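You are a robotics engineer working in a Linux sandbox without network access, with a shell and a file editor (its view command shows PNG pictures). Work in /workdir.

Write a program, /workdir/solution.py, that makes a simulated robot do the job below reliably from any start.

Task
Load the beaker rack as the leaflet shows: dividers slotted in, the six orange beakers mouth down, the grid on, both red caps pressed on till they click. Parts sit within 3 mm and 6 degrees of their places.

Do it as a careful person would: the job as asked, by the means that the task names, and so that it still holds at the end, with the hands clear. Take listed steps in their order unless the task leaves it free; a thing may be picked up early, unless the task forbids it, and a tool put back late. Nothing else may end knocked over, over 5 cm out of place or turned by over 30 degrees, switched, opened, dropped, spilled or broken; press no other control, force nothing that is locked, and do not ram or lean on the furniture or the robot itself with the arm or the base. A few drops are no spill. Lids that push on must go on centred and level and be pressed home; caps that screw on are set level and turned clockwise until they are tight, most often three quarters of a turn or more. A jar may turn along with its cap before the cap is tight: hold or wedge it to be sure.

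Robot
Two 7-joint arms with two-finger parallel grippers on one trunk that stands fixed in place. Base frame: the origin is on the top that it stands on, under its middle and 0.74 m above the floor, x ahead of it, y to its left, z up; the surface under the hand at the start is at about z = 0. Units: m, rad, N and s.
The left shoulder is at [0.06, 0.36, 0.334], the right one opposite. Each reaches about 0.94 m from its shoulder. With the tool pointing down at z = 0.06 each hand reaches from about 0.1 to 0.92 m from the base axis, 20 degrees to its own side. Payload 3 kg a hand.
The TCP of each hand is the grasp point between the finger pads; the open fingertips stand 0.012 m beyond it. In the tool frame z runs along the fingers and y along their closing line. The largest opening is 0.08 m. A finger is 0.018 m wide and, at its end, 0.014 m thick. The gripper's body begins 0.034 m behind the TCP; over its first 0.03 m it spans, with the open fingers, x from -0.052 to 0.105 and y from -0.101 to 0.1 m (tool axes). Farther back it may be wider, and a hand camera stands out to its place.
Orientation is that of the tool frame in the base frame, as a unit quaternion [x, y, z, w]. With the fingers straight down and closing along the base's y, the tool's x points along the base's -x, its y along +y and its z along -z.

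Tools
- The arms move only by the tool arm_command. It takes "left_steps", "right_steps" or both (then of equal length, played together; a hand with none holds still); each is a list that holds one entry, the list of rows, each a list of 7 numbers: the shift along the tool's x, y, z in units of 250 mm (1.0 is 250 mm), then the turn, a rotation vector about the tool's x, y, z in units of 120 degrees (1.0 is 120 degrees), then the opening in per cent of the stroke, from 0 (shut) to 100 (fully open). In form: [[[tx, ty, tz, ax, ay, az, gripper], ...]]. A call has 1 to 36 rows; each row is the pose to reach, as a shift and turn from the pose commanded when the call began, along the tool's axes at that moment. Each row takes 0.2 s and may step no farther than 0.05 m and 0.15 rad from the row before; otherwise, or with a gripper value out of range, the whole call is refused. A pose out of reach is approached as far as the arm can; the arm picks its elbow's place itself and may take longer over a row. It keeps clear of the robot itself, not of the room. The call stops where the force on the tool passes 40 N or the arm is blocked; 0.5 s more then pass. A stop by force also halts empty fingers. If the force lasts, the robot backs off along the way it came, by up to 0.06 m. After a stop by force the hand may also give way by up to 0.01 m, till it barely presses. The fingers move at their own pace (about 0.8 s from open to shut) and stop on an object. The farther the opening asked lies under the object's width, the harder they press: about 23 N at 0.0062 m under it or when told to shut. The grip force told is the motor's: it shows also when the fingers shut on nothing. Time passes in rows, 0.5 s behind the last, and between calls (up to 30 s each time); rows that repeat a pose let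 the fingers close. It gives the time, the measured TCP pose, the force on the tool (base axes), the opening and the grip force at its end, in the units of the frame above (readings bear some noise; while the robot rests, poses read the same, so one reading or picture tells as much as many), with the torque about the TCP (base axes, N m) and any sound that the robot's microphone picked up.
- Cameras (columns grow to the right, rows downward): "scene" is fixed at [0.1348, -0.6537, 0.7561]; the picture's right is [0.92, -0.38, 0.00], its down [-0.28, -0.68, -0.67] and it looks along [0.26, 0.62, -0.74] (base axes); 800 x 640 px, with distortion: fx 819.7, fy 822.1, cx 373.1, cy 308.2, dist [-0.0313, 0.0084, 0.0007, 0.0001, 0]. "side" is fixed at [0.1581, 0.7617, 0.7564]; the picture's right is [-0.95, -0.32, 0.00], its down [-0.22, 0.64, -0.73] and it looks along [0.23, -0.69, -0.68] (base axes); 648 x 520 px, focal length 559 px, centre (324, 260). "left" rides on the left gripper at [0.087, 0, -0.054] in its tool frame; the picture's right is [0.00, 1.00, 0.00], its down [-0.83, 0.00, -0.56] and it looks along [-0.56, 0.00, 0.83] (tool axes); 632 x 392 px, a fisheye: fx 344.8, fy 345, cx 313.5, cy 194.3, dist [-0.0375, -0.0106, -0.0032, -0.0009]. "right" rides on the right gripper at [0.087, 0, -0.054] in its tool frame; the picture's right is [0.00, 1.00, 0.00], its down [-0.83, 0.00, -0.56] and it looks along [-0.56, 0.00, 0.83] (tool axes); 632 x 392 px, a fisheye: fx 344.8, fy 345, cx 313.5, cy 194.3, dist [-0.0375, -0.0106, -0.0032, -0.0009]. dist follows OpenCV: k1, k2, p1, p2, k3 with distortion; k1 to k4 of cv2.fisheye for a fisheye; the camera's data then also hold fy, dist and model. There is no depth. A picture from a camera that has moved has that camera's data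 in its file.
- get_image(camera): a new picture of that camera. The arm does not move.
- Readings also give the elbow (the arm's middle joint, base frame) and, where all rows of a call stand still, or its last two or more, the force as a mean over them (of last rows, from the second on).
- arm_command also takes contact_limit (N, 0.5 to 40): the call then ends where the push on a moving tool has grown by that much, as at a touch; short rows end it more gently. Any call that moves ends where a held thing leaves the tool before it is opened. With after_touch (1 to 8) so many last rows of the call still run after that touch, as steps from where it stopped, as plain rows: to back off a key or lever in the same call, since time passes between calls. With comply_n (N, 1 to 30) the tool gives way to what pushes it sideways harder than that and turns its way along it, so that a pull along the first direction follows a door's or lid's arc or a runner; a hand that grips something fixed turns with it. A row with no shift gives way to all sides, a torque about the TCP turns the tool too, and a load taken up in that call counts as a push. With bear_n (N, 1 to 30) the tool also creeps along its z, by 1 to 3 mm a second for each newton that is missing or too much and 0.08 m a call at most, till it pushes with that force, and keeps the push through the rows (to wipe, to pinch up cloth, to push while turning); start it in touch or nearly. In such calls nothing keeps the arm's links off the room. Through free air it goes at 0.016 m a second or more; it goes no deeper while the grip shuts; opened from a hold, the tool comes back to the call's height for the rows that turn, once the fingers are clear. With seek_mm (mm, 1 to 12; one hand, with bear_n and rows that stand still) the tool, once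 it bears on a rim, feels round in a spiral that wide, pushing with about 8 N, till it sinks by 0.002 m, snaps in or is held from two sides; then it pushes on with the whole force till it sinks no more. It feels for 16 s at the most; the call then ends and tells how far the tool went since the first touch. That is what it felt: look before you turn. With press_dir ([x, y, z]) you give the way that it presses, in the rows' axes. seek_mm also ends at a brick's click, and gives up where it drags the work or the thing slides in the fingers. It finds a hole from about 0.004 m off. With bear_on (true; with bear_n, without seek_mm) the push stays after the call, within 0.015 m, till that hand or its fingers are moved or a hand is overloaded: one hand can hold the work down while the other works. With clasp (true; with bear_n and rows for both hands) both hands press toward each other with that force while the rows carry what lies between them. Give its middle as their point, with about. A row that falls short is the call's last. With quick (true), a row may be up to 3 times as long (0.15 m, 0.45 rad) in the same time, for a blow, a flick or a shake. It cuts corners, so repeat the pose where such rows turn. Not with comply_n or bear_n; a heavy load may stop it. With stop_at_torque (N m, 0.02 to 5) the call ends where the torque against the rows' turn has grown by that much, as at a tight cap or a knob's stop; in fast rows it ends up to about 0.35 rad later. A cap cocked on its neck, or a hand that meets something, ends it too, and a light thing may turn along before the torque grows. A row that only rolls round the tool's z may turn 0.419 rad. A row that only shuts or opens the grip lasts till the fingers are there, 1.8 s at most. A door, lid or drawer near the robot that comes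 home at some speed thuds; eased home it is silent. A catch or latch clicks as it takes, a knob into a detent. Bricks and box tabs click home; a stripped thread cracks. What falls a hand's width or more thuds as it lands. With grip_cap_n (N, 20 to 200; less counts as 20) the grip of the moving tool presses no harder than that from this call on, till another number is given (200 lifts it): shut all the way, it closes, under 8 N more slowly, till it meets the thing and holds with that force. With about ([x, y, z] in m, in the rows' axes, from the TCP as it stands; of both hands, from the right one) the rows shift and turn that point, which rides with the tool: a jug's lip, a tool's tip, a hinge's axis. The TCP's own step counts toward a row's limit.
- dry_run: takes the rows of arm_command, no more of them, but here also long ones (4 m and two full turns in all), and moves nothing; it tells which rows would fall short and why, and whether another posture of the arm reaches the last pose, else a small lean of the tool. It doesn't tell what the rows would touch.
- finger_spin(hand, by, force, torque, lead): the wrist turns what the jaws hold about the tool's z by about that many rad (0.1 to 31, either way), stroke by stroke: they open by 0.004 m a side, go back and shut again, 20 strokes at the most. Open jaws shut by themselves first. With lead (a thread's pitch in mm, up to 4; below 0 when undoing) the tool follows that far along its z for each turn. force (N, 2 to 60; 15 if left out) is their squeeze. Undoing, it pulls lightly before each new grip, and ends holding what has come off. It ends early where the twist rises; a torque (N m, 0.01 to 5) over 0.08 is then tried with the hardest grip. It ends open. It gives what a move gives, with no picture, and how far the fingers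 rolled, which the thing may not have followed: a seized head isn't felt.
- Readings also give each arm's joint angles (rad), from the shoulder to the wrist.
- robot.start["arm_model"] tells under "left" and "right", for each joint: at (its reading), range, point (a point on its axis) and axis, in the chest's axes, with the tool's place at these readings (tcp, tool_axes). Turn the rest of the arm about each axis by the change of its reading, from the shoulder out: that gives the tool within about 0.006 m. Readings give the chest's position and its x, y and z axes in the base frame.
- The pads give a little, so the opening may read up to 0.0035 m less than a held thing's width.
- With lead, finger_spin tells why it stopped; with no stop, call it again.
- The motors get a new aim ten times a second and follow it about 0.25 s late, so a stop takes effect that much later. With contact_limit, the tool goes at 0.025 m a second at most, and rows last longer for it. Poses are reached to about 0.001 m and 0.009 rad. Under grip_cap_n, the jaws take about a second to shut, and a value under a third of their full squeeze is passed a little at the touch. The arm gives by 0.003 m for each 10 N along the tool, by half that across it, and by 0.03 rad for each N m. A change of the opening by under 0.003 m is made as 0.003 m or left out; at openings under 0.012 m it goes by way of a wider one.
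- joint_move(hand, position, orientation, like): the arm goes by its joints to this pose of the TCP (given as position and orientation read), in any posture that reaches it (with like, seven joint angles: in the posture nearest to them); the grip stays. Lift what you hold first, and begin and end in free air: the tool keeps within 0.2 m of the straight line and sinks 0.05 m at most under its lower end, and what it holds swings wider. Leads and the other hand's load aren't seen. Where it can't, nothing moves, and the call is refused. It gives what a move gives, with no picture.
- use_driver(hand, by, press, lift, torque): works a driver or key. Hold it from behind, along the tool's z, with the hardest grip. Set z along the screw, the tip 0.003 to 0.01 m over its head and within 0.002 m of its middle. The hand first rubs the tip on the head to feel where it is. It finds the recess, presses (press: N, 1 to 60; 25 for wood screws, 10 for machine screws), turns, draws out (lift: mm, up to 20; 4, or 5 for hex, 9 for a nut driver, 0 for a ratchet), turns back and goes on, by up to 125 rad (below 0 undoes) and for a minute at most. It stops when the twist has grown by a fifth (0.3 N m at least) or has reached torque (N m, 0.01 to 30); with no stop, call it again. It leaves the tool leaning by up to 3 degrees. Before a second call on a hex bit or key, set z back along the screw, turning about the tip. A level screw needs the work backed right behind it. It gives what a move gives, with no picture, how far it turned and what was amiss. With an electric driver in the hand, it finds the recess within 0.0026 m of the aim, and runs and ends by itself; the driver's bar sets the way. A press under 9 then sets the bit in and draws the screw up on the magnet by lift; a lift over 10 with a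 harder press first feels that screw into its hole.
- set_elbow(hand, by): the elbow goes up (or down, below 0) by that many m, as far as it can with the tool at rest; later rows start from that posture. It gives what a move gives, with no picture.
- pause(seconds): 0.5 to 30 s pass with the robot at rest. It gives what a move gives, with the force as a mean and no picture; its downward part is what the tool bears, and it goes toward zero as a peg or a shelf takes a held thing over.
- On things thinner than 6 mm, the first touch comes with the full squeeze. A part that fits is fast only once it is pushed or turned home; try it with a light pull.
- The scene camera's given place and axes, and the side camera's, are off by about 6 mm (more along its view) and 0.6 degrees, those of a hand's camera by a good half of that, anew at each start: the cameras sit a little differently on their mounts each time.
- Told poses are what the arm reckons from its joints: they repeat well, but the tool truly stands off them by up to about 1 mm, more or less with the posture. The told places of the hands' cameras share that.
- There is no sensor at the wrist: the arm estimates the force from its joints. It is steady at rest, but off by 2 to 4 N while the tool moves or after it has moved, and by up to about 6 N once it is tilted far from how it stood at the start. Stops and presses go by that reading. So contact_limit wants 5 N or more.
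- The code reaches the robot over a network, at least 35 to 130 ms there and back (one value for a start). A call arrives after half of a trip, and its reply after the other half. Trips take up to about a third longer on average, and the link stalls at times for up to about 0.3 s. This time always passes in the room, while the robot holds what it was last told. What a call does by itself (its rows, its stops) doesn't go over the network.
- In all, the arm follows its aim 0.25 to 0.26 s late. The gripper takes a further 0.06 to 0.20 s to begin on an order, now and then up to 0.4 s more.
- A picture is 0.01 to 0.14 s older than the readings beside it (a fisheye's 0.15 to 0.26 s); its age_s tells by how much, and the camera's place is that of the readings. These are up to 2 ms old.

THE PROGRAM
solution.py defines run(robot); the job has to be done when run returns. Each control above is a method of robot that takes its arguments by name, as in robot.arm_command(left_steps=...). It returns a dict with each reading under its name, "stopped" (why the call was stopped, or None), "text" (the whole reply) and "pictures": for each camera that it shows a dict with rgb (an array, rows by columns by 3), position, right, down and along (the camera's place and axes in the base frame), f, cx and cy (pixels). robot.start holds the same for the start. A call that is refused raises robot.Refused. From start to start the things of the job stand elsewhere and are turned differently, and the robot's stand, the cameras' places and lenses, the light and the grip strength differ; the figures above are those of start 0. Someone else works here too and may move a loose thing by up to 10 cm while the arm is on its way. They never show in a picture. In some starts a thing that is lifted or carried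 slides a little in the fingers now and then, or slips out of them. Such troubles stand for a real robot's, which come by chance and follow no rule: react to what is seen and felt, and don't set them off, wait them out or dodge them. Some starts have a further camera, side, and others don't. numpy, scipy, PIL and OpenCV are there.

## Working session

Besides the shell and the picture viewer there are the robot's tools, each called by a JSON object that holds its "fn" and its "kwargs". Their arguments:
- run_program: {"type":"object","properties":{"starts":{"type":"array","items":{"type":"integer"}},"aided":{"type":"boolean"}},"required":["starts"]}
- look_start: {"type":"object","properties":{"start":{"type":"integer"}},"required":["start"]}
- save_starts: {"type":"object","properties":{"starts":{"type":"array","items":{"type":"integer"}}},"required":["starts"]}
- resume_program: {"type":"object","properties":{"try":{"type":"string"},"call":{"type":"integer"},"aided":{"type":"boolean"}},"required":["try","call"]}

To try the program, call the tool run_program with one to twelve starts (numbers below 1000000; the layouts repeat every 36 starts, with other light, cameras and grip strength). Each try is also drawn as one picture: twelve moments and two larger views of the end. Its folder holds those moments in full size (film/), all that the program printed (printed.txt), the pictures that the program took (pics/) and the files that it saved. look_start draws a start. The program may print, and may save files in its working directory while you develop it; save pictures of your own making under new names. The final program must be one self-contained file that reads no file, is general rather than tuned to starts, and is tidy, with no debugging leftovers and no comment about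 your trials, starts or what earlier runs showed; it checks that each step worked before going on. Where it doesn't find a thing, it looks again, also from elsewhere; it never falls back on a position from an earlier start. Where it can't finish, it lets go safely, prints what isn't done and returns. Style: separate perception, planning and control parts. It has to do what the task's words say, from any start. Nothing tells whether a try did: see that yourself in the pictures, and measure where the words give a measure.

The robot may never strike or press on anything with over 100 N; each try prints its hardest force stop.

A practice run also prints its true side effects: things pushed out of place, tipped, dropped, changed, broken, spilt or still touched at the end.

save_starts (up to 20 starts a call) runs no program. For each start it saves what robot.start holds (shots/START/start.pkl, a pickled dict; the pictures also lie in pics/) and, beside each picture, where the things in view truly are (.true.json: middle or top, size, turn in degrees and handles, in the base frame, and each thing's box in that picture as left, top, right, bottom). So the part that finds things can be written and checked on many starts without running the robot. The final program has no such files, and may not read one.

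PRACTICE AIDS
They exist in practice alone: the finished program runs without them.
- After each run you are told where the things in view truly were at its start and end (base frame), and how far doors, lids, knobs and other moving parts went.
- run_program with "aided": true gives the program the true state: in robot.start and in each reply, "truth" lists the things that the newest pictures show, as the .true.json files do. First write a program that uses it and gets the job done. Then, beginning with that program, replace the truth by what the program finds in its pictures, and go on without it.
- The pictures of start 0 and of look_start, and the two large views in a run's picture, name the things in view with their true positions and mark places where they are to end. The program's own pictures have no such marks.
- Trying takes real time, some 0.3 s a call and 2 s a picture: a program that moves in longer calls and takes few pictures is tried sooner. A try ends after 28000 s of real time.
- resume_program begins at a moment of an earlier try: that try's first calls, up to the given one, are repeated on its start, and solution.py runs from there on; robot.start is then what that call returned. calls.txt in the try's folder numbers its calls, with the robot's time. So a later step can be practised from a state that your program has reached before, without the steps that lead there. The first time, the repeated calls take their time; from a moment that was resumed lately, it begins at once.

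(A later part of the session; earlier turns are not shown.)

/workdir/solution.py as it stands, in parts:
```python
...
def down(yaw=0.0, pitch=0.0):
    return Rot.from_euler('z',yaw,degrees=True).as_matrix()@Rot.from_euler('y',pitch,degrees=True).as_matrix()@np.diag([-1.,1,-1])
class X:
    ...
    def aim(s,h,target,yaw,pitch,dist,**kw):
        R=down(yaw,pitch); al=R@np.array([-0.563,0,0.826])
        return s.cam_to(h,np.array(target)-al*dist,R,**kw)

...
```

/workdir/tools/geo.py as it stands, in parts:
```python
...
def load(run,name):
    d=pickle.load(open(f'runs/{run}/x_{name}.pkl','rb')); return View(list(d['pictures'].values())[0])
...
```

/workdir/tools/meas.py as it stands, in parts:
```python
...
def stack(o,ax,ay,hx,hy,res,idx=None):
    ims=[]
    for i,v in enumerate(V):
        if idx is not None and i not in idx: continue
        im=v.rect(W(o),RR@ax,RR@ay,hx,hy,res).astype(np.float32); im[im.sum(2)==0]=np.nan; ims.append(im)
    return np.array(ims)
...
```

```bash
cd /workdir; df -h . | tail -1; du -sh runs/*; mkdir -p src; cat > src/00_head.py <<'E'
"""Load the beaker rack as its leaflet shows.

The order is: long divider, two short dividers, six beakers mouth down, the
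grid, and two caps pressed on until they click.

The file has five parts: geometry, the shapes of the things, perception,
planning and control, followed by the job that ties them together.
Poses are 4 x 4 matrices in the base frame; units are m, rad, N and s.
"""
import itertools
import math
from dataclasses import dataclass, field

import cv2
import numpy as np
from scipy import ndimage
from scipy.optimize import least_squares
from scipy.spatial.transform import Rotation

DEGREE = math.pi / 180
SIDES = ("right", "left")


class Setback(Exception):
    """A step did not work; it may be tried again."""


class GiveUp(Exception):
    """The job cannot be finished."""
E
cat > src/10_geometry.py <<'E'
# =============================================================================
# Geometry
# =============================================================================

X, Y, Z = np.eye(3)


def pose(position=(0, 0, 0), rotation=None):
    matrix = np.eye(4)
    matrix[:3, 3] = position
    if rotation is not None:
        matrix[:3, :3] = rotation
    return matrix


def shift(x=0.0, y=0.0, z=0.0):
    return pose((x, y, z))


def turn(axis, angle):
    return pose(rotation=Rotation.from_rotvec(np.asarray(axis) * angle).as_matrix())


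def twist(vector):
    """The pose of a shift and a rotation vector."""
    return pose(vector[:3], Rotation.from_rotvec(vector[3:]).as_matrix())


def untwist(matrix):
    return np.r_[matrix[:3, 3], Rotation.from_matrix(matrix[:3, :3]).as_rotvec()]


def inverse(matrix):
    return pose(-matrix[:3, :3].T @ matrix[:3, 3], matrix[:3, :3].T)


def apply(matrix, points):
    return np.asarray(points) @ matrix[:3, :3].T + matrix[:3, 3]


def unit(vectors):
    return vectors / (np.linalg.norm(vectors, axis=-1, keepdims=True) + 1e-12)


def wrap(angle, period=2 * math.pi):
    return (angle + period / 2) % period - period / 2


def heading(matrix):
    """The turn of a pose about the vertical, read from its y axis."""
    return math.atan2(-matrix[0, 1], matrix[1, 1])


def lean(matrix):
    """The angle between a pose's z axis and the vertical."""
    return math.acos(np.clip(matrix[2, 2], -1, 1))


def gap(first, second):
    """The distance and the angle between two poses."""
    step = untwist(inverse(first) @ second)
    return np.linalg.norm(step[:3]), np.linalg.norm(step[3:])


def downward(yaw=0.0, pitch=0.0):
    """A tool orientation with the fingers down.

    At yaw 0 the camera is on the robot's side of the hand; a positive pitch
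    lifts the camera and makes it look more steeply down.
    """
    return turn(Z, yaw) @ turn(Y, pitch + math.pi)


@dataclass
class Solid:
    """A box whose upright edges are rounded by `corner`, grown by `pad`."""

    frame: np.ndarray
    half: np.ndarray
    corner: float = 0.0
    pad: float = 0.0

    @classmethod
    def box(cls, x, y, z, corner=0.0):
        limits = np.array([x, y, z], float)
        return cls(pose(limits.mean(1)), np.abs(np.diff(limits))[:, 0] / 2, corner)

    @classmethod
    def cylinder(cls, radius, z, x=0.0, y=0.0):
        return cls.box((x - radius, x + radius), (y - radius, y + radius), z, radius)

    @classmethod
    def ball(cls, centre, radius):
        return cls(pose(centre), np.zeros(3), pad=radius)

    def moved(self, matrix):
        return Solid(matrix @ self.frame, self.half, self.corner, self.pad)

    def grown(self, margin):
        return Solid(self.frame, self.half, self.corner, self.pad + margin)

    def distance(self, points):
        beyond = np.abs((points - self.frame[:3, 3]) @ self.frame[:3, :3]) - self.half
        x, y, z = beyond[..., 0] + self.corner, beyond[..., 1] + self.corner, beyond[..., 2]
        flat = self._outside(x, y) - self.corner
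        return self._outside(flat, z) - self.pad

    @staticmethod
    def _outside(a, b):
        return np.hypot(np.maximum(a, 0), np.maximum(b, 0)) + np.minimum(np.maximum(a, b), 0)

    def hides(self, eye, points, slack=0.0015):
        """Which of the points lie behind this solid, seen from the eye."""
        local = inverse(self.frame)
        start = apply(local, eye)
        ray = apply(local, points) - start
        length = np.linalg.norm(ray, axis=1)
        ray = ray / length[:, None] + 1e-9
        half = self.half + self.pad
        first, second = (-half - start) / ray, (half - start) / ray
        enter = np.maximum(np.minimum(first, second).max(1), 0)
        leave = np.minimum(np.maximum(first, second).min(1), length - slack)
        if self.corner:
            square = (ray[:, :2] ** 2).sum(1)
            nearest = -(ray[:, :2] @ start[:2]) / square
            room = half[0] ** 2 - ((start[:2] + nearest[:, None] * ray[:, :2]) ** 2).sum(1)
            chord = np.sqrt(np.maximum(room, 0) / square)
            enter, leave = np.maximum(enter, nearest - chord), np.minimum(leave, nearest + chord)
        return leave - enter > 1e-4

    def skin(self, spacing):
        """Points spread over the surface."""
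        axes = [np.linspace(-h, h, math.ceil(2 * h / spacing) + 1) for h in self.half]
        points = np.stack(np.meshgrid(*axes), -1).reshape(-1, 3)
        points = points[(np.abs(points) >= self.half - 1e-9).any(1)]
        if self.corner:
            radius = np.linalg.norm(points[:, :2], axis=1, keepdims=True)
            points[:, :2] *= np.minimum(1, self.corner / (radius + 1e-9))
        return apply(self.frame, points)


def placed(solids, matrix):
    return [solid.moved(matrix) for solid in solids]
E
cat > src/40_planning.py <<'E'
# =============================================================================
# Planning
# =============================================================================

JOINT_MARGINS = np.array([0.1, 0.1, 0.1, 0.02, 0.1, 0.12, 0.12])
STRETCHED_ELBOW = 0.95
LINK_RADIUS = 0.065
NEAR_SHOULDER = 0.34


class Arm:
    """The kinematics of one arm, with its elbow kept above the line to the wrist."""

    def __init__(self, start, side):
        model = start["arm_model"][side]
        chest = pose(start["chest position"], np.array(start["chest axes"]).T)
        self.rest = np.array(model["at"])
        self.limits = np.array(model["range"])
        self.points = apply(chest, model["point"])
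        self.axes = unit(np.array(model["axis"]) @ chest[:3, :3].T)
        self.tool = chest @ pose(model["tcp"], np.array(model["tool_axes"]).T)
        self.shoulder = self.points[1]

    def forward(self, angles):
        """Tool poses, joint points and joint axes for rows of joint angles."""
        frames = np.tile(np.eye(4), (len(angles), 1, 1))
        points, axes = [], []
        for point, axis, angle in zip(self.points, self.axes, (angles - self.rest).T):
            points.append(frames[:, :3, :3] @ point + frames[:, :3, 3])
            axes.append(frames[:, :3, :3] @ axis)
            joint = np.tile(np.eye(4), (len(angles), 1, 1))
            joint[:, :3, :3] = Rotation.from_rotvec(angle[:, None] * axis).as_matrix()
            joint[:, :3, 3] = point - joint[:, :3, :3] @ point
            frames = frames @ joint
        return frames @ self.tool, np.stack(points, 1), np.stack(axes, 1)

    def azimuth(self, points):
        away = np.asarray(points)[..., :2] - self.shoulder[:2]
        return np.arctan2(away[..., 1], away[..., 0])

    def solve(self, poses):
        """Joint angles for the poses, and by how much they stay inside their limits."""
        poses = np.asarray(poses)
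        sense = np.sign(self.axes[0, 2])
        azimuth = self.azimuth(poses[:, :3, 3])
        angles = np.tile([0, 0.1, 0, 2.2, 0, 0.8, 0], (len(poses), 1))
        angles[:, 0] = sense * azimuth
        angles[:, 6] = sense * (azimuth - np.arctan2(-poses[:, 0, 1], poses[:, 1, 1]))
        moving = [0, 1, 3, 4, 5, 6]
        for _ in range(20):
            tools, points, axes = self.forward(angles)
            spin = poses[:, :3, :3] @ tools[:, :3, :3].transpose(0, 2, 1)
            error = np.c_[(poses - tools)[:, :3, 3], 0.3 * Rotation.from_matrix(spin).as_rotvec()]
            rows = np.concatenate([np.cross(axes, tools[:, None, :3, 3] - points), 0.3 * axes], 2)
            rows = rows[:, moving]
            normal = rows @ rows.transpose(0, 2, 1) + 1e-4 * np.eye(6)
            step = np.linalg.solve(normal, rows @ error[:, :, None])[:, :, 0]
            angles[:, moving] += step / np.maximum(1, np.abs(step).max(1, keepdims=True) / 0.4)
            angles[:, 3] = np.clip(angles[:, 3], 0.6, 3.3)
        middle = self.limits[6].mean()
        angles[:, 6] = wrap(angles[:, 6] - middle) + middle
        room = np.minimum(angles - self.limits[:, 0], self.limits[:, 1] - angles) - JOINT_MARGINS
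        room = np.minimum(room.min(1), angles[:, 3] - STRETCHED_ELBOW)
        return angles, np.where(np.linalg.norm(error, axis=1) < 1e-3, room, -1)

    def balls(self, angles):
        """Centres of the balls that cover the links; the first four are at the shoulder."""
        tools, points, axes = self.forward(angles)
        shoulder, upper, elbow, wrist, flange = (points[:, k] for k in (1, 2, 3, 4, 6))
        centres = [shoulder, shoulder + 0.065 * axes[:, 1], shoulder - 0.065 * axes[:, 1]]
        centres += [shoulder + part * (upper - shoulder) for part in (0.3, 0.6, 0.9)]
        centres += [elbow + 0.05 * axes[:, 3], elbow - 0.05 * axes[:, 3]]
        centres += [elbow + part * (wrist - elbow) for part in (0.25, 0.5, 0.75)]
        for across in (0.065, -0.065):
            centres += [wrist + across * axes[:, 5] + back * unit(elbow - wrist) for back in (0, 0.1)]
        centres += [flange - back * tools[:, :3, 2] for back in (0.05, 0.13)]
        return np.stack(centres, 1)

    def solids(self, angles, opening):
        angles = np.array([angles])
        hand = placed(hand_solids(opening), self.forward(angles)[0][0])
        return hand + [Solid.ball(centre, LINK_RADIUS) for centre in self.balls(angles)[0]]


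@dataclass
class Space:
    """What one arm has to keep clear of, and what it carries (in the tool frame)."""

    arm: Arm
    obstacles: list
    opening: float = STROKE
    load: list = field(default_factory=list)

    def clearance(self, poses):
        """For each pose: the room left to the joints, and to the obstacles."""
        poses = np.asarray(poses)
        angles, room = self.arm.solve(poses)
        free = np.full(len(poses), -1.0)
        valid = room > 0
        if valid.any():
            skin = np.vstack([hand_skin(self.opening)] + [s.skin(0.012) for s in self.load])
            points = skin @ poses[valid, :3, :3].transpose(0, 2, 1) + poses[valid, None, :3, 3]
            links = self.arm.balls(angles[valid])[:, 8:]
            free[valid] = np.minimum(self._nearest(points), self._nearest(links) - LINK_RADIUS)
        return room, free

    def _nearest(self, points, ample=0.1):
        nearest = np.full(len(points), ample)
        centres = points.mean(1)
        reach = np.linalg.norm(points - centres[:, None], axis=2).max() + ample
        for solid in self.obstacles:
            close = solid.distance(centres) < reach
            if close.any():
                nearest[close] = np.minimum(nearest[close], solid.distance(points[close]).min(1))
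        return nearest

    def route(self, start, goal, margin=0.015):
        """The lowest clear way from start to goal, as a list of poses, or None."""
        ends = self.clearance([start, goal])[1]
        if ends[1] < 0:
            return None
        margin = min(margin, ends[1] - 0.002, max(ends[0], 0.002) - 0.002)
        lowest = max(start[2, 3], goal[2, 3])
        short = wrap(heading(goal) - heading(start))
        for height in np.arange(lowest, max(lowest, 0.45) + 0.01, 0.04):
            for spin in (short, short - math.copysign(2 * math.pi, short)):
                poses = self._arch(start, goal, height, spin)
                room, free = self.clearance(poses)
                usable = (room > 0) & (free > margin)
                if ends[0] < margin:
                    usable |= np.cumsum(usable | (np.arange(len(poses)) > 3)) == 0
                if usable.all():
                    return poses
        return None

    def _arch(self, start, goal, height, spin):
        """Up, across with a turn by `spin`, bent away from the shoulder, and down."""
        first, last = start.copy(), goal.copy()
        first[2, 3] = last[2, 3] = height
        rest = untwist(inverse(first) @ turn(Z, -spin) @ last)[3:]
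        count = max(np.linalg.norm((last - first)[:3, 3]) / 0.035,
                    (abs(spin) + np.linalg.norm(rest)) / 0.13)
        shoulder = self.arm.shoulder[:2]
        radii = [min(np.linalg.norm(end[:2, 3] - shoulder), NEAR_SHOULDER) for end in (first, last)]
        across = []
        for part in ease(count):
            step = turn(Z, spin * part) @ first @ twist(np.r_[0, 0, 0, rest * part])
            away = first[:2, 3] + part * (last - first)[:2, 3] - shoulder
            least = min(np.interp(part, (0, 0.2, 0.8, 1), (radii[0], 1, 1, radii[1])),
                        np.interp(part, (0, 1), radii) + 0.2 * part * (1 - part), NEAR_SHOULDER)
            step[:3, 3] = *(shoulder + away * max(1, least / np.linalg.norm(away))), height
            across.append(step)
        return line(start, first) + across + line(last, goal)


def ease(count):
    """Fractions of a way of `count` full steps, with a gentle start and end."""
    if count < 1e-3:
        return []
    steps = np.array([0.4] + [1.0] * max(0, math.ceil(count - 0.8)) + [0.4])
    return np.cumsum(steps) / steps.sum()


def line(start, goal, stride=0.035):
    """Poses along the straight way from start to goal."""
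    step = untwist(inverse(start) @ goal)
    count = max(np.linalg.norm(step[:3]) / stride, np.linalg.norm(step[3:]) / 0.13)
    return [start @ twist(step * part) for part in ease(count)]


def gaze(target, yaw, pitch, distance):
    """The tool pose whose camera looks at the target from that distance."""
    tool = downward(yaw, pitch)
    camera = tool @ CAMERA_MOUNT
    tool[:3, 3] = np.asarray(target) - distance * camera[:3, 2] - camera[:3, 3]
    return tool
E
cat > src/20_shapes.py <<'E'
STROKE = 0.08
CAMERA_MOUNT = pose((0.0867, 0, -0.0535), [[0, -0.8268, -0.5625], [1, 0, 0], [0, -0.5625, 0.8268]])


def finger_solids(opening):
    solids = []
    for sign in (1, -1):
        inner = opening / 2
        for near, far, half, z in ((0, 0.014, 0.009, (-0.008, 0.012)),
                                   (0.007, 0.020, 0.0105, (-0.022, -0.008)),
                                   (0.012, 0.027, 0.0115, (-0.036, -0.022))):
            solids.append(Solid.box((-half, half), (sign * (inner + near), sign * (inner + far)), z))
    return solids


BODY_SOLIDS = [
    Solid.box((-0.023, 0.023), (-0.102, 0.102), (-0.06, -0.034)),
    Solid.box((-0.032, 0.032), (-0.104, 0.104), (-0.115, -0.06)),
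    Solid.box((-0.053, -0.023), (-0.02, 0.02), (-0.085, -0.043)),
    Solid.box((0.023, 0.075), (-0.008, 0.008), (-0.1, -0.066)),
    Solid.box((0.07, 0.111), (-0.018, 0.018), (-0.084, -0.046)),
]
BODY_SKIN = np.vstack([solid.skin(spacing) for solid, spacing
                       in zip(BODY_SOLIDS, (0.009, 0.03, 0.012, 0.02, 0.012))])


def hand_solids(opening):
    return BODY_SOLIDS + finger_solids(opening)


def hand_skin(opening):
    return np.vstack([BODY_SKIN] + [solid.skin(0.008) for solid in finger_solids(opening)])


def fixed_solids(shoulders):
    """The robot's own post and arm bases."""
    solids = [Solid.cylinder(0.06, (0, 0.13), -0.01), Solid.cylinder(0.03, (0, 1.2), -0.05)]
    for x, y, z in shoulders:
        solids += [Solid.cylinder(0.065, (0, z), x, y), Solid.cylinder(0.08, (0, 0.14), x, y),
                   Solid.box((x - 0.16, x + 0.02), (y - 0.1, y + 0.1), (0, 0.09))]
    return solids
E
cat > src/50_control.py <<'E'
# =============================================================================
# Control
# =============================================================================

ROWS_PER_CALL = 36
ROW_SHIFT = 0.25
ROW_TURN = 120 * DEGREE


class Link:
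    """The robot's tools, with the newest readings kept."""

    def __init__(self, robot):
        self.robot = robot
        self.readings = robot.start

    def call(self, tool, **arguments):
        try:
            reply = getattr(self.robot, tool)(**arguments)
        except self.robot.Refused as refusal:
            raise Setback(f"{tool} was refused: {refusal}") from refusal
        if "left_position" in reply:
            self.readings = reply
        return reply


class Hand:
    """One arm with its gripper and camera."""

    def __init__(self, link, side):
        self.link, self.side = link, side
        self.arm = Arm(link.readings, side)
        self.aim = self.pose
        self.asked = min(self.width, STROKE)
        self.mount = CAMERA_MOUNT

    def reading(self, name):
        return self.link.readings[f"{self.side}_{name}"]

    @property
    def pose(self):
        return pose(self.reading("position"), Rotation.from_quat(self.reading("orientation")).as_matrix())

    @property
    def width(self):
        return self.reading("width")

    @property
    def force(self):
        return np.array(self.reading("ft_force"))

    @property
    def angles(self):
        return np.array(self.reading("joint angles"))

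    def follow(self, poses, settle=0, **options):
        """Go through the poses; the reply of the last call tells whether it was stopped."""
        poses = list(poses) or [self.aim]
        poses += poses[-1:] * settle
        while True:
            rows, local = [], inverse(self.aim)
            while poses and len(rows) < ROWS_PER_CALL:
                step = untwist(local @ poses[0])
                if np.linalg.norm(step[3:]) > 2.9:
                    break
                rows.append([*step[:3] / ROW_SHIFT, *step[3:] / ROW_TURN, 100 * self.asked / STROKE])
                goal = poses.pop(0)
            steps = {f"{self.side}_steps": [np.array(rows).tolist()]}
            reply = self.link.call("arm_command", **steps, **options)
            distance, angle = gap(goal, self.pose)
            astray = distance > 0.012 or angle > 0.08
            if astray and not reply["stopped"]:
                reply = dict(reply, stopped="the arm fell short of its aim")
            self.aim = self.pose if reply["stopped"] else goal
            if reply["stopped"] or not poses:
                return reply

    def move(self, poses, settle=0):
        """Go through the poses in free air."""
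        stopped = self.follow(poses, settle)["stopped"]
        if stopped:
            raise Setback(f"the {self.side} arm was stopped: {stopped}")

    def slide(self, goal, settle=0, stride=0.035):
        self.move(line(self.aim, goal, stride), settle)

    def grip(self, opening):
        self.asked = opening
        self.follow([], settle=2)

    def snap(self):
        """A picture from the hand's camera, with the camera's pose as the tool's readings give it."""
        picture = self.link.call("get_image", camera=self.side)["pictures"][self.side]
        axes = np.array([picture["right"], picture["down"], picture["along"]]).T
        turned = Rotation.from_matrix(axes @ CAMERA_MOUNT[:3, :3].T).as_matrix()
        return View(picture, pose(self.reading("position"), turned), self.mount, self.width)
E
cat > src/30_perception.py <<'E'
class View:
    def __init__(self, picture, tool, mount, opening):
        self.tool = tool
E
cat > tools/devlog.py <<'E'


# ---- development wrapper: records the calls of a try -------------------------
_real_run = run


class _Recorder:
    def __init__(self, robot):
        self._robot, self.start, self.Refused, self.log = robot, robot.start, robot.Refused, []
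        self.log.append(("start", {}, self._slim(robot.start)))
        globals()["REC"] = self

    def _slim(self, reply):
        out = {k: v for k, v in reply.items() if k != "pictures"}
        out["pictures"] = {c: {k: v for k, v in p.items() if k != "rgb"} for c, p in reply.get("pictures", {}).items()}
        if "truth" in reply:
            self.truth = reply["truth"]
        return out

    def __getattr__(self, name):
        def call(**kw):
            try:
                reply = getattr(self._robot, name)(**kw)
            except self._robot.Refused as e:
                self.log.append((name, kw, {"refused": str(e)}))
                raise
            self.log.append((name, kw, self._slim(reply)))
            return reply
        return call


def run(robot):
    import pickle
    rec = _Recorder(robot)
    try:
        _real_run(rec)
    finally:
        pickle.dump(rec.log, open("log.pkl", "wb"))
E
cat > tools/build.sh <<'E'
#!/bin/bash
# build.sh [dev] [job file]: joins src/ into solution.py
cd /workdir
JOB=${2:-src/60_job.py}
{ for f in src/[0-5]*.py; do cat $f; printf '\n\n'; done; cat $JOB; } > lib_built.py
cp lib_built.py solution.py
[ "$1" = dev ] && cat tools/devlog.py >> solution.py
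python3 -c "import ast;ast.parse(open('solution.py').read())"
E
chmod +x tools/build.sh
cat > tmp/collect.py <<'E'
def run(robot):
    link = Link(robot)
    hands = {s: Hand(link, s) for s in SIDES}
    T = {}
    for t in robot.start['truth']: T.setdefault(t['name'], []).append(t)
    fixed = fixed_solids([h.arm.shoulder for h in hands.values()])
    obst = fixed + [Solid.box((0.05,0.6),(-0.7,0.7),(0,0.115)), Solid(shift(0.53,0,0)@turn(Y,-55*DEGREE)@shift(0.165,0,-0.1), np.array([0.165,1,0.1]))]
    def space(h):
        o = hands['left' if h.side=='right' else 'right']
        return Space(h.arm, obst + o.arm.solids(o.angles, o.width))
    def go(h, goal, settle=0):
        r = space(h).route(h.aim, goal)
        if r is None: print('no route', h.side, goal[:3,3], space(h).clearance([h.aim,goal])); return False
        h.move(r, settle); return True
    def park(h):
        s = np.sign(h.arm.shoulder[1])
        return go(h, shift(0.35, s*0.66, 0.32) @ downward(s*45*DEGREE))
    for h in hands.values():
        g = h.aim.copy(); g[2,3] = max(g[2,3], 0.36); h.slide(g)
    for h in hands.values(): park(h)
    rack = np.array(T['small blue beaker rack'][0]['centre']) if 'small blue beaker rack' in T else np.array([0.25,0,0])
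    rack[2] = 0.02
    for h in hands.values():
        s = np.sign(h.arm.shoulder[1])
        for x in (0.46, 0.27):
            if go(h, gaze((x, s*0.2, 0), 0, 30*DEGREE, 0.45), 3): h.snap(); print('survey', h.side, h.angles, gap(h.aim,h.pose))
        az = h.arm.azimuth(rack)
        for yaw, pitch, d in [(-80,20,0.27),(-30,0,0.28),(0,30,0.24),(45,10,0.33),(100,0,0.27),(160,15,0.25)]:
            if go(h, gaze(rack, az - s*yaw*DEGREE, pitch*DEGREE, d), 3): h.snap(); print('cal', h.side, h.angles, gap(h.aim,h.pose))
        park(h)
E
tools/build.sh dev tmp/collect.py; cat > tmp/t.py <<'E'
from lib_built import *
import pickle,time
np.set_printoptions(precision=3,suppress=True,linewidth=200)
st=pickle.load(open('shots/6/start.pkl','rb'))
for side in SIDES:
    a=Arm(st,side); s=np.sign(a.shoulder[1])
    P=[shift(0.35,s*0.66,0.32)@downward(s*45*DEGREE)]+[gaze((x,s*0.2,0),0,30*DEGREE,0.45) for x in (0.46,0.27)]+[shift(0.3,0,0.2)@downward(30*DEGREE)]
    t=time.time(); q,r=a.solve(P); print(time.time()-t,'\n',q,r)
    for z in (0.015,0.08,0.2):
        for pitch in (-20,0,15,30,45):
            rr=np.arange(0.1,0.95,0.01); q,r=a.solve([shift(0.06+x,a.shoulder[1],z)@downward(0,pitch*DEGREE) for x in rr]); print(z,pitch,rr[r>0][[0,-1]],end=' | ')
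        print()
E
PYTHONPATH=. python3 tmp/t.py
```

```text
/dev/vda        252G  1.7G   80G   3% /
1.8M	runs/001_start0
28M	runs/004_start6
50M	runs/005_start6
9.6M	runs/006_start6Traceback (most recent call last):
  File "/workdir/tmp/t.py", line 1, in <module>
    from lib_built import *
  File "/workdir/lib_built.py", line 14, in <module>
    import cv2
ModuleNotFoundError: No module named 'cv2'
```

```bash
cd /workdir && ls -la . src tools tmp runs && cat src/00_head.py src/10_geometry.py src/20_shapes.py src/30_perception.py
```

```text
.:
total 84
drwxr-xr-x  9 agent agent  4096 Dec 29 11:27 .
drwxr-xr-x 22 root  root   4096 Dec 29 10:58 ..
-rw-r--r--  1 agent agent 21095 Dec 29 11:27 lib_built.py
drwxr-xr-x  2 agent agent  4096 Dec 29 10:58 pics
drwxr-xr-x  6 agent agent  4096 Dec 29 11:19 runs
drwxr-xr-x 38 agent agent  4096 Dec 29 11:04 shots
-rw-r--r--  1 agent agent 22267 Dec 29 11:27 solution.py
drwxr-xr-x  2 agent agent  4096 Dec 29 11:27 src
drwxr-xr-x  3 agent agent  4096 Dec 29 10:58 start0
drwxr-xr-x  2 agent agent  4096 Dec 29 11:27 tmp
drwxr-xr-x  2 agent agent  4096 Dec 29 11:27 tools

runs:
total 24
drwxr-xr-x 6 agent agent 4096 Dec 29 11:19 .
drwxr-xr-x 9 agent agent 4096 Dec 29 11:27 ..
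drwxr-xr-x 3 agent agent 4096 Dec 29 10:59 001_start0
drwxr-xr-x 4 agent agent 4096 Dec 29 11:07 004_start6
drwxr-xr-x 4 agent agent 4096 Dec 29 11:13 005_start6
drwxr-xr-x 4 agent agent 4096 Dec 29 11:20 006_start6

src:
total 44
drwxr-xr-x 2 agent agent 4096 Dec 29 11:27 .
drwxr-xr-x 9 agent agent 4096 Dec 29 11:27 ..
-rw-r--r-- 1 agent agent  797 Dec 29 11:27 00_head.py
-rw-r--r-- 1 agent agent 4796 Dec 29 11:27 10_geometry.py
-rw-r--r-- 1 agent agent 1638 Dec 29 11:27 20_shapes.py
-rw-r--r-- 1 agent agent   92 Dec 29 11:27 30_perception.py
-rw-r--r-- 1 agent agent 8576 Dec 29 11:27 40_planning.py
-rw-r--r-- 1 agent agent 3514 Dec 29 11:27 50_control.py

tmp:
total 17952
drwxr-xr-x 2 agent agent    4096 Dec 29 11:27 .
drwxr-xr-x 9 agent agent    4096 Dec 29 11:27 ..
-rw-r--r-- 1 agent agent   89351 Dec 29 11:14 M1.pkl
-rw-r--r-- 1 agent agent 3598217 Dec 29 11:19 a.png
-rw-r--r-- 1 agent agent 2881236 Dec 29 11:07 b.png
-rw-r--r-- 1 agent agent     534 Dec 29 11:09 ba0.pkl
-rw-r--r-- 1 agent agent    6637 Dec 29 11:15 ba2.pkl
-rw-r--r-- 1 agent agent    5583 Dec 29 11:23 ba3.pkl
-rw-r--r-- 1 agent agent    1991 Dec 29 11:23 ba3.py
-rw-r--r-- 1 agent agent 1353152 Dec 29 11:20 c.png
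-rw-r--r-- 1 agent agent    1670 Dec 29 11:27 collect.py
-rw-r--r-- 1 agent agent 3471207 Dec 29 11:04 m0.png
-rw-r--r-- 1 agent agent 3468553 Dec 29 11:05 m1.png
-rw-r--r-- 1 agent agent 3467556 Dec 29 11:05 m2.png
-rw-r--r-- 1 agent agent     682 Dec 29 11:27 t.py

tools:
total 48
drwxr-xr-x 2 agent agent 4096 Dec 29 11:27 .
drwxr-xr-x 9 agent agent 4096 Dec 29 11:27 ..
-rw-r--r-- 1 agent agent 2523 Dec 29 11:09 ba0.py
-rw-r--r-- 1 agent agent 1269 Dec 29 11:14 ba1.py
-rw-r--r-- 1 agent agent 1689 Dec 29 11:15 ba2.py
-rwxr-xr-x 1 agent agent  333 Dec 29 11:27 build.sh
-rw-r--r-- 1 agent agent 1172 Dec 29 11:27 devlog.py
-rw-r--r-- 1 agent agent 2523 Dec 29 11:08 geo.py
-rw-r--r-- 1 agent agent  823 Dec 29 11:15 kin.py
-rw-r--r-- 1 agent agent 1276 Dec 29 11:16 meas.py
-rw-r--r-- 1 agent agent  940 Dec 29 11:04 montage.py
-rw-r--r-- 1 agent agent 2861 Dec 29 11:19 xlib.py
"""Load the beaker rack as its leaflet shows.

The order is: long divider, two short dividers, six beakers mouth down, the
grid, and two caps pressed on until they click.

The file has five parts: geometry, the shapes of the things, perception,
planning and control, followed by the job that ties them together.
Poses are 4 x 4 matrices in the base frame; units are m, rad, N and s.
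"""
import itertools
import math
from dataclasses import dataclass, field

import cv2
import numpy as np
from scipy import ndimage
from scipy.optimize import least_squares
from scipy.spatial.transform import Rotation

DEGREE = math.pi / 180
SIDES = ("right", "left")


class Setback(Exception):
    """A step did not work; it may be tried again."""


class GiveUp(Exception):
    """The job cannot be finished."""
# =============================================================================
# Geometry
# =============================================================================

X, Y, Z = np.eye(3)


def pose(position=(0, 0, 0), rotation=None):
    matrix = np.eye(4)
    matrix[:3, 3] = position
    if rotation is not None:
        matrix[:3, :3] = rotation
    return matrix


def shift(x=0.0, y=0.0, z=0.0):
    return pose((x, y, z))


def turn(axis, angle):
    return pose(rotation=Rotation.from_rotvec(np.asarray(axis) * angle).as_matrix())


def twist(vector):
    """The pose of a shift and a rotation vector."""
    return pose(vector[:3], Rotation.from_rotvec(vector[3:]).as_matrix())


def untwist(matrix):
    return np.r_[matrix[:3, 3], Rotation.from_matrix(matrix[:3, :3]).as_rotvec()]


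def inverse(matrix):
    return pose(-matrix[:3, :3].T @ matrix[:3, 3], matrix[:3, :3].T)


def apply(matrix, points):
    return np.asarray(points) @ matrix[:3, :3].T + matrix[:3, 3]


def unit(vectors):
    return vectors / (np.linalg.norm(vectors, axis=-1, keepdims=True) + 1e-12)


def wrap(angle, period=2 * math.pi):
    return (angle + period / 2) % period - period / 2


def heading(matrix):
    """The turn of a pose about the vertical, read from its y axis."""
    return math.atan2(-matrix[0, 1], matrix[1, 1])


def lean(matrix):
    """The angle between a pose's z axis and the vertical."""
    return math.acos(np.clip(matrix[2, 2], -1, 1))


def gap(first, second):
    """The distance and the angle between two poses."""
    step = untwist(inverse(first) @ second)
    return np.linalg.norm(step[:3]), np.linalg.norm(step[3:])


def downward(yaw=0.0, pitch=0.0):
    """A tool orientation with the fingers down.

    At yaw 0 the camera is on the robot's side of the hand; a positive pitch
    lifts the camera and makes it look more steeply down.
    """
    return turn(Z, yaw) @ turn(Y, pitch + math.pi)


@dataclass
class Solid:
    """A box whose upright edges are rounded by `corner`, grown by `pad`."""

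    frame: np.ndarray
    half: np.ndarray
    corner: float = 0.0
    pad: float = 0.0

    @classmethod
    def box(cls, x, y, z, corner=0.0):
        limits = np.array([x, y, z], float)
        return cls(pose(limits.mean(1)), np.abs(np.diff(limits))[:, 0] / 2, corner)

    @classmethod
    def cylinder(cls, radius, z, x=0.0, y=0.0):
        return cls.box((x - radius, x + radius), (y - radius, y + radius), z, radius)

    @classmethod
    def ball(cls, centre, radius):
        return cls(pose(centre), np.zeros(3), pad=radius)

    def moved(self, matrix):
        return Solid(matrix @ self.frame, self.half, self.corner, self.pad)

    def grown(self, margin):
        return Solid(self.frame, self.half, self.corner, self.pad + margin)

    def distance(self, points):
        beyond = np.abs((points - self.frame[:3, 3]) @ self.frame[:3, :3]) - self.half
        x, y, z = beyond[..., 0] + self.corner, beyond[..., 1] + self.corner, beyond[..., 2]
        flat = self._outside(x, y) - self.corner
        return self._outside(flat, z) - self.pad

    @staticmethod
    def _outside(a, b):
        return np.hypot(np.maximum(a, 0), np.maximum(b, 0)) + np.minimum(np.maximum(a, b), 0)

    def hides(self, eye, points, slack=0.0015):
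        """Which of the points lie behind this solid, seen from the eye."""
        local = inverse(self.frame)
        start = apply(local, eye)
        ray = apply(local, points) - start
        length = np.linalg.norm(ray, axis=1)
        ray = ray / length[:, None] + 1e-9
        half = self.half + self.pad
        first, second = (-half - start) / ray, (half - start) / ray
        enter = np.maximum(np.minimum(first, second).max(1), 0)
        leave = np.minimum(np.maximum(first, second).min(1), length - slack)
        if self.corner:
            square = (ray[:, :2] ** 2).sum(1)
            nearest = -(ray[:, :2] @ start[:2]) / square
            room = half[0] ** 2 - ((start[:2] + nearest[:, None] * ray[:, :2]) ** 2).sum(1)
            chord = np.sqrt(np.maximum(room, 0) / square)
            enter, leave = np.maximum(enter, nearest - chord), np.minimum(leave, nearest + chord)
        return leave - enter > 1e-4

    def skin(self, spacing):
        """Points spread over the surface."""
        axes = [np.linspace(-h, h, math.ceil(2 * h / spacing) + 1) for h in self.half]
        points = np.stack(np.meshgrid(*axes), -1).reshape(-1, 3)
        points = points[(np.abs(points) >= self.half - 1e-9).any(1)]
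        if self.corner:
            radius = np.linalg.norm(points[:, :2], axis=1, keepdims=True)
            points[:, :2] *= np.minimum(1, self.corner / (radius + 1e-9))
        return apply(self.frame, points)


def placed(solids, matrix):
    return [solid.moved(matrix) for solid in solids]
STROKE = 0.08
CAMERA_MOUNT = pose((0.0867, 0, -0.0535), [[0, -0.8268, -0.5625], [1, 0, 0], [0, -0.5625, 0.8268]])


def finger_solids(opening):
    solids = []
    for sign in (1, -1):
        inner = opening / 2
        for near, far, half, z in ((0, 0.014, 0.009, (-0.008, 0.012)),
                                   (0.007, 0.020, 0.0105, (-0.022, -0.008)),
                                   (0.012, 0.027, 0.0115, (-0.036, -0.022))):
            solids.append(Solid.box((-half, half), (sign * (inner + near), sign * (inner + far)), z))
    return solids


BODY_SOLIDS = [
    Solid.box((-0.023, 0.023), (-0.102, 0.102), (-0.06, -0.034)),
    Solid.box((-0.032, 0.032), (-0.104, 0.104), (-0.115, -0.06)),
    Solid.box((-0.053, -0.023), (-0.02, 0.02), (-0.085, -0.043)),
    Solid.box((0.023, 0.075), (-0.008, 0.008), (-0.1, -0.066)),
    Solid.box((0.07, 0.111), (-0.018, 0.018), (-0.084, -0.046)),
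]
BODY_SKIN = np.vstack([solid.skin(spacing) for solid, spacing
                       in zip(BODY_SOLIDS, (0.009, 0.03, 0.012, 0.02, 0.012))])


def hand_solids(opening):
    return BODY_SOLIDS + finger_solids(opening)


def hand_skin(opening):
    return np.vstack([BODY_SKIN] + [solid.skin(0.008) for solid in finger_solids(opening)])


def fixed_solids(shoulders):
    """The robot's own post and arm bases."""
    solids = [Solid.cylinder(0.06, (0, 0.13), -0.01), Solid.cylinder(0.03, (0, 1.2), -0.05)]
    for x, y, z in shoulders:
        solids += [Solid.cylinder(0.065, (0, z), x, y), Solid.cylinder(0.08, (0, 0.14), x, y),
                   Solid.box((x - 0.16, x + 0.02), (y - 0.1, y + 0.1), (0, 0.09))]
    return solids
class View:
    def __init__(self, picture, tool, mount, opening):
        self.tool = tool
```

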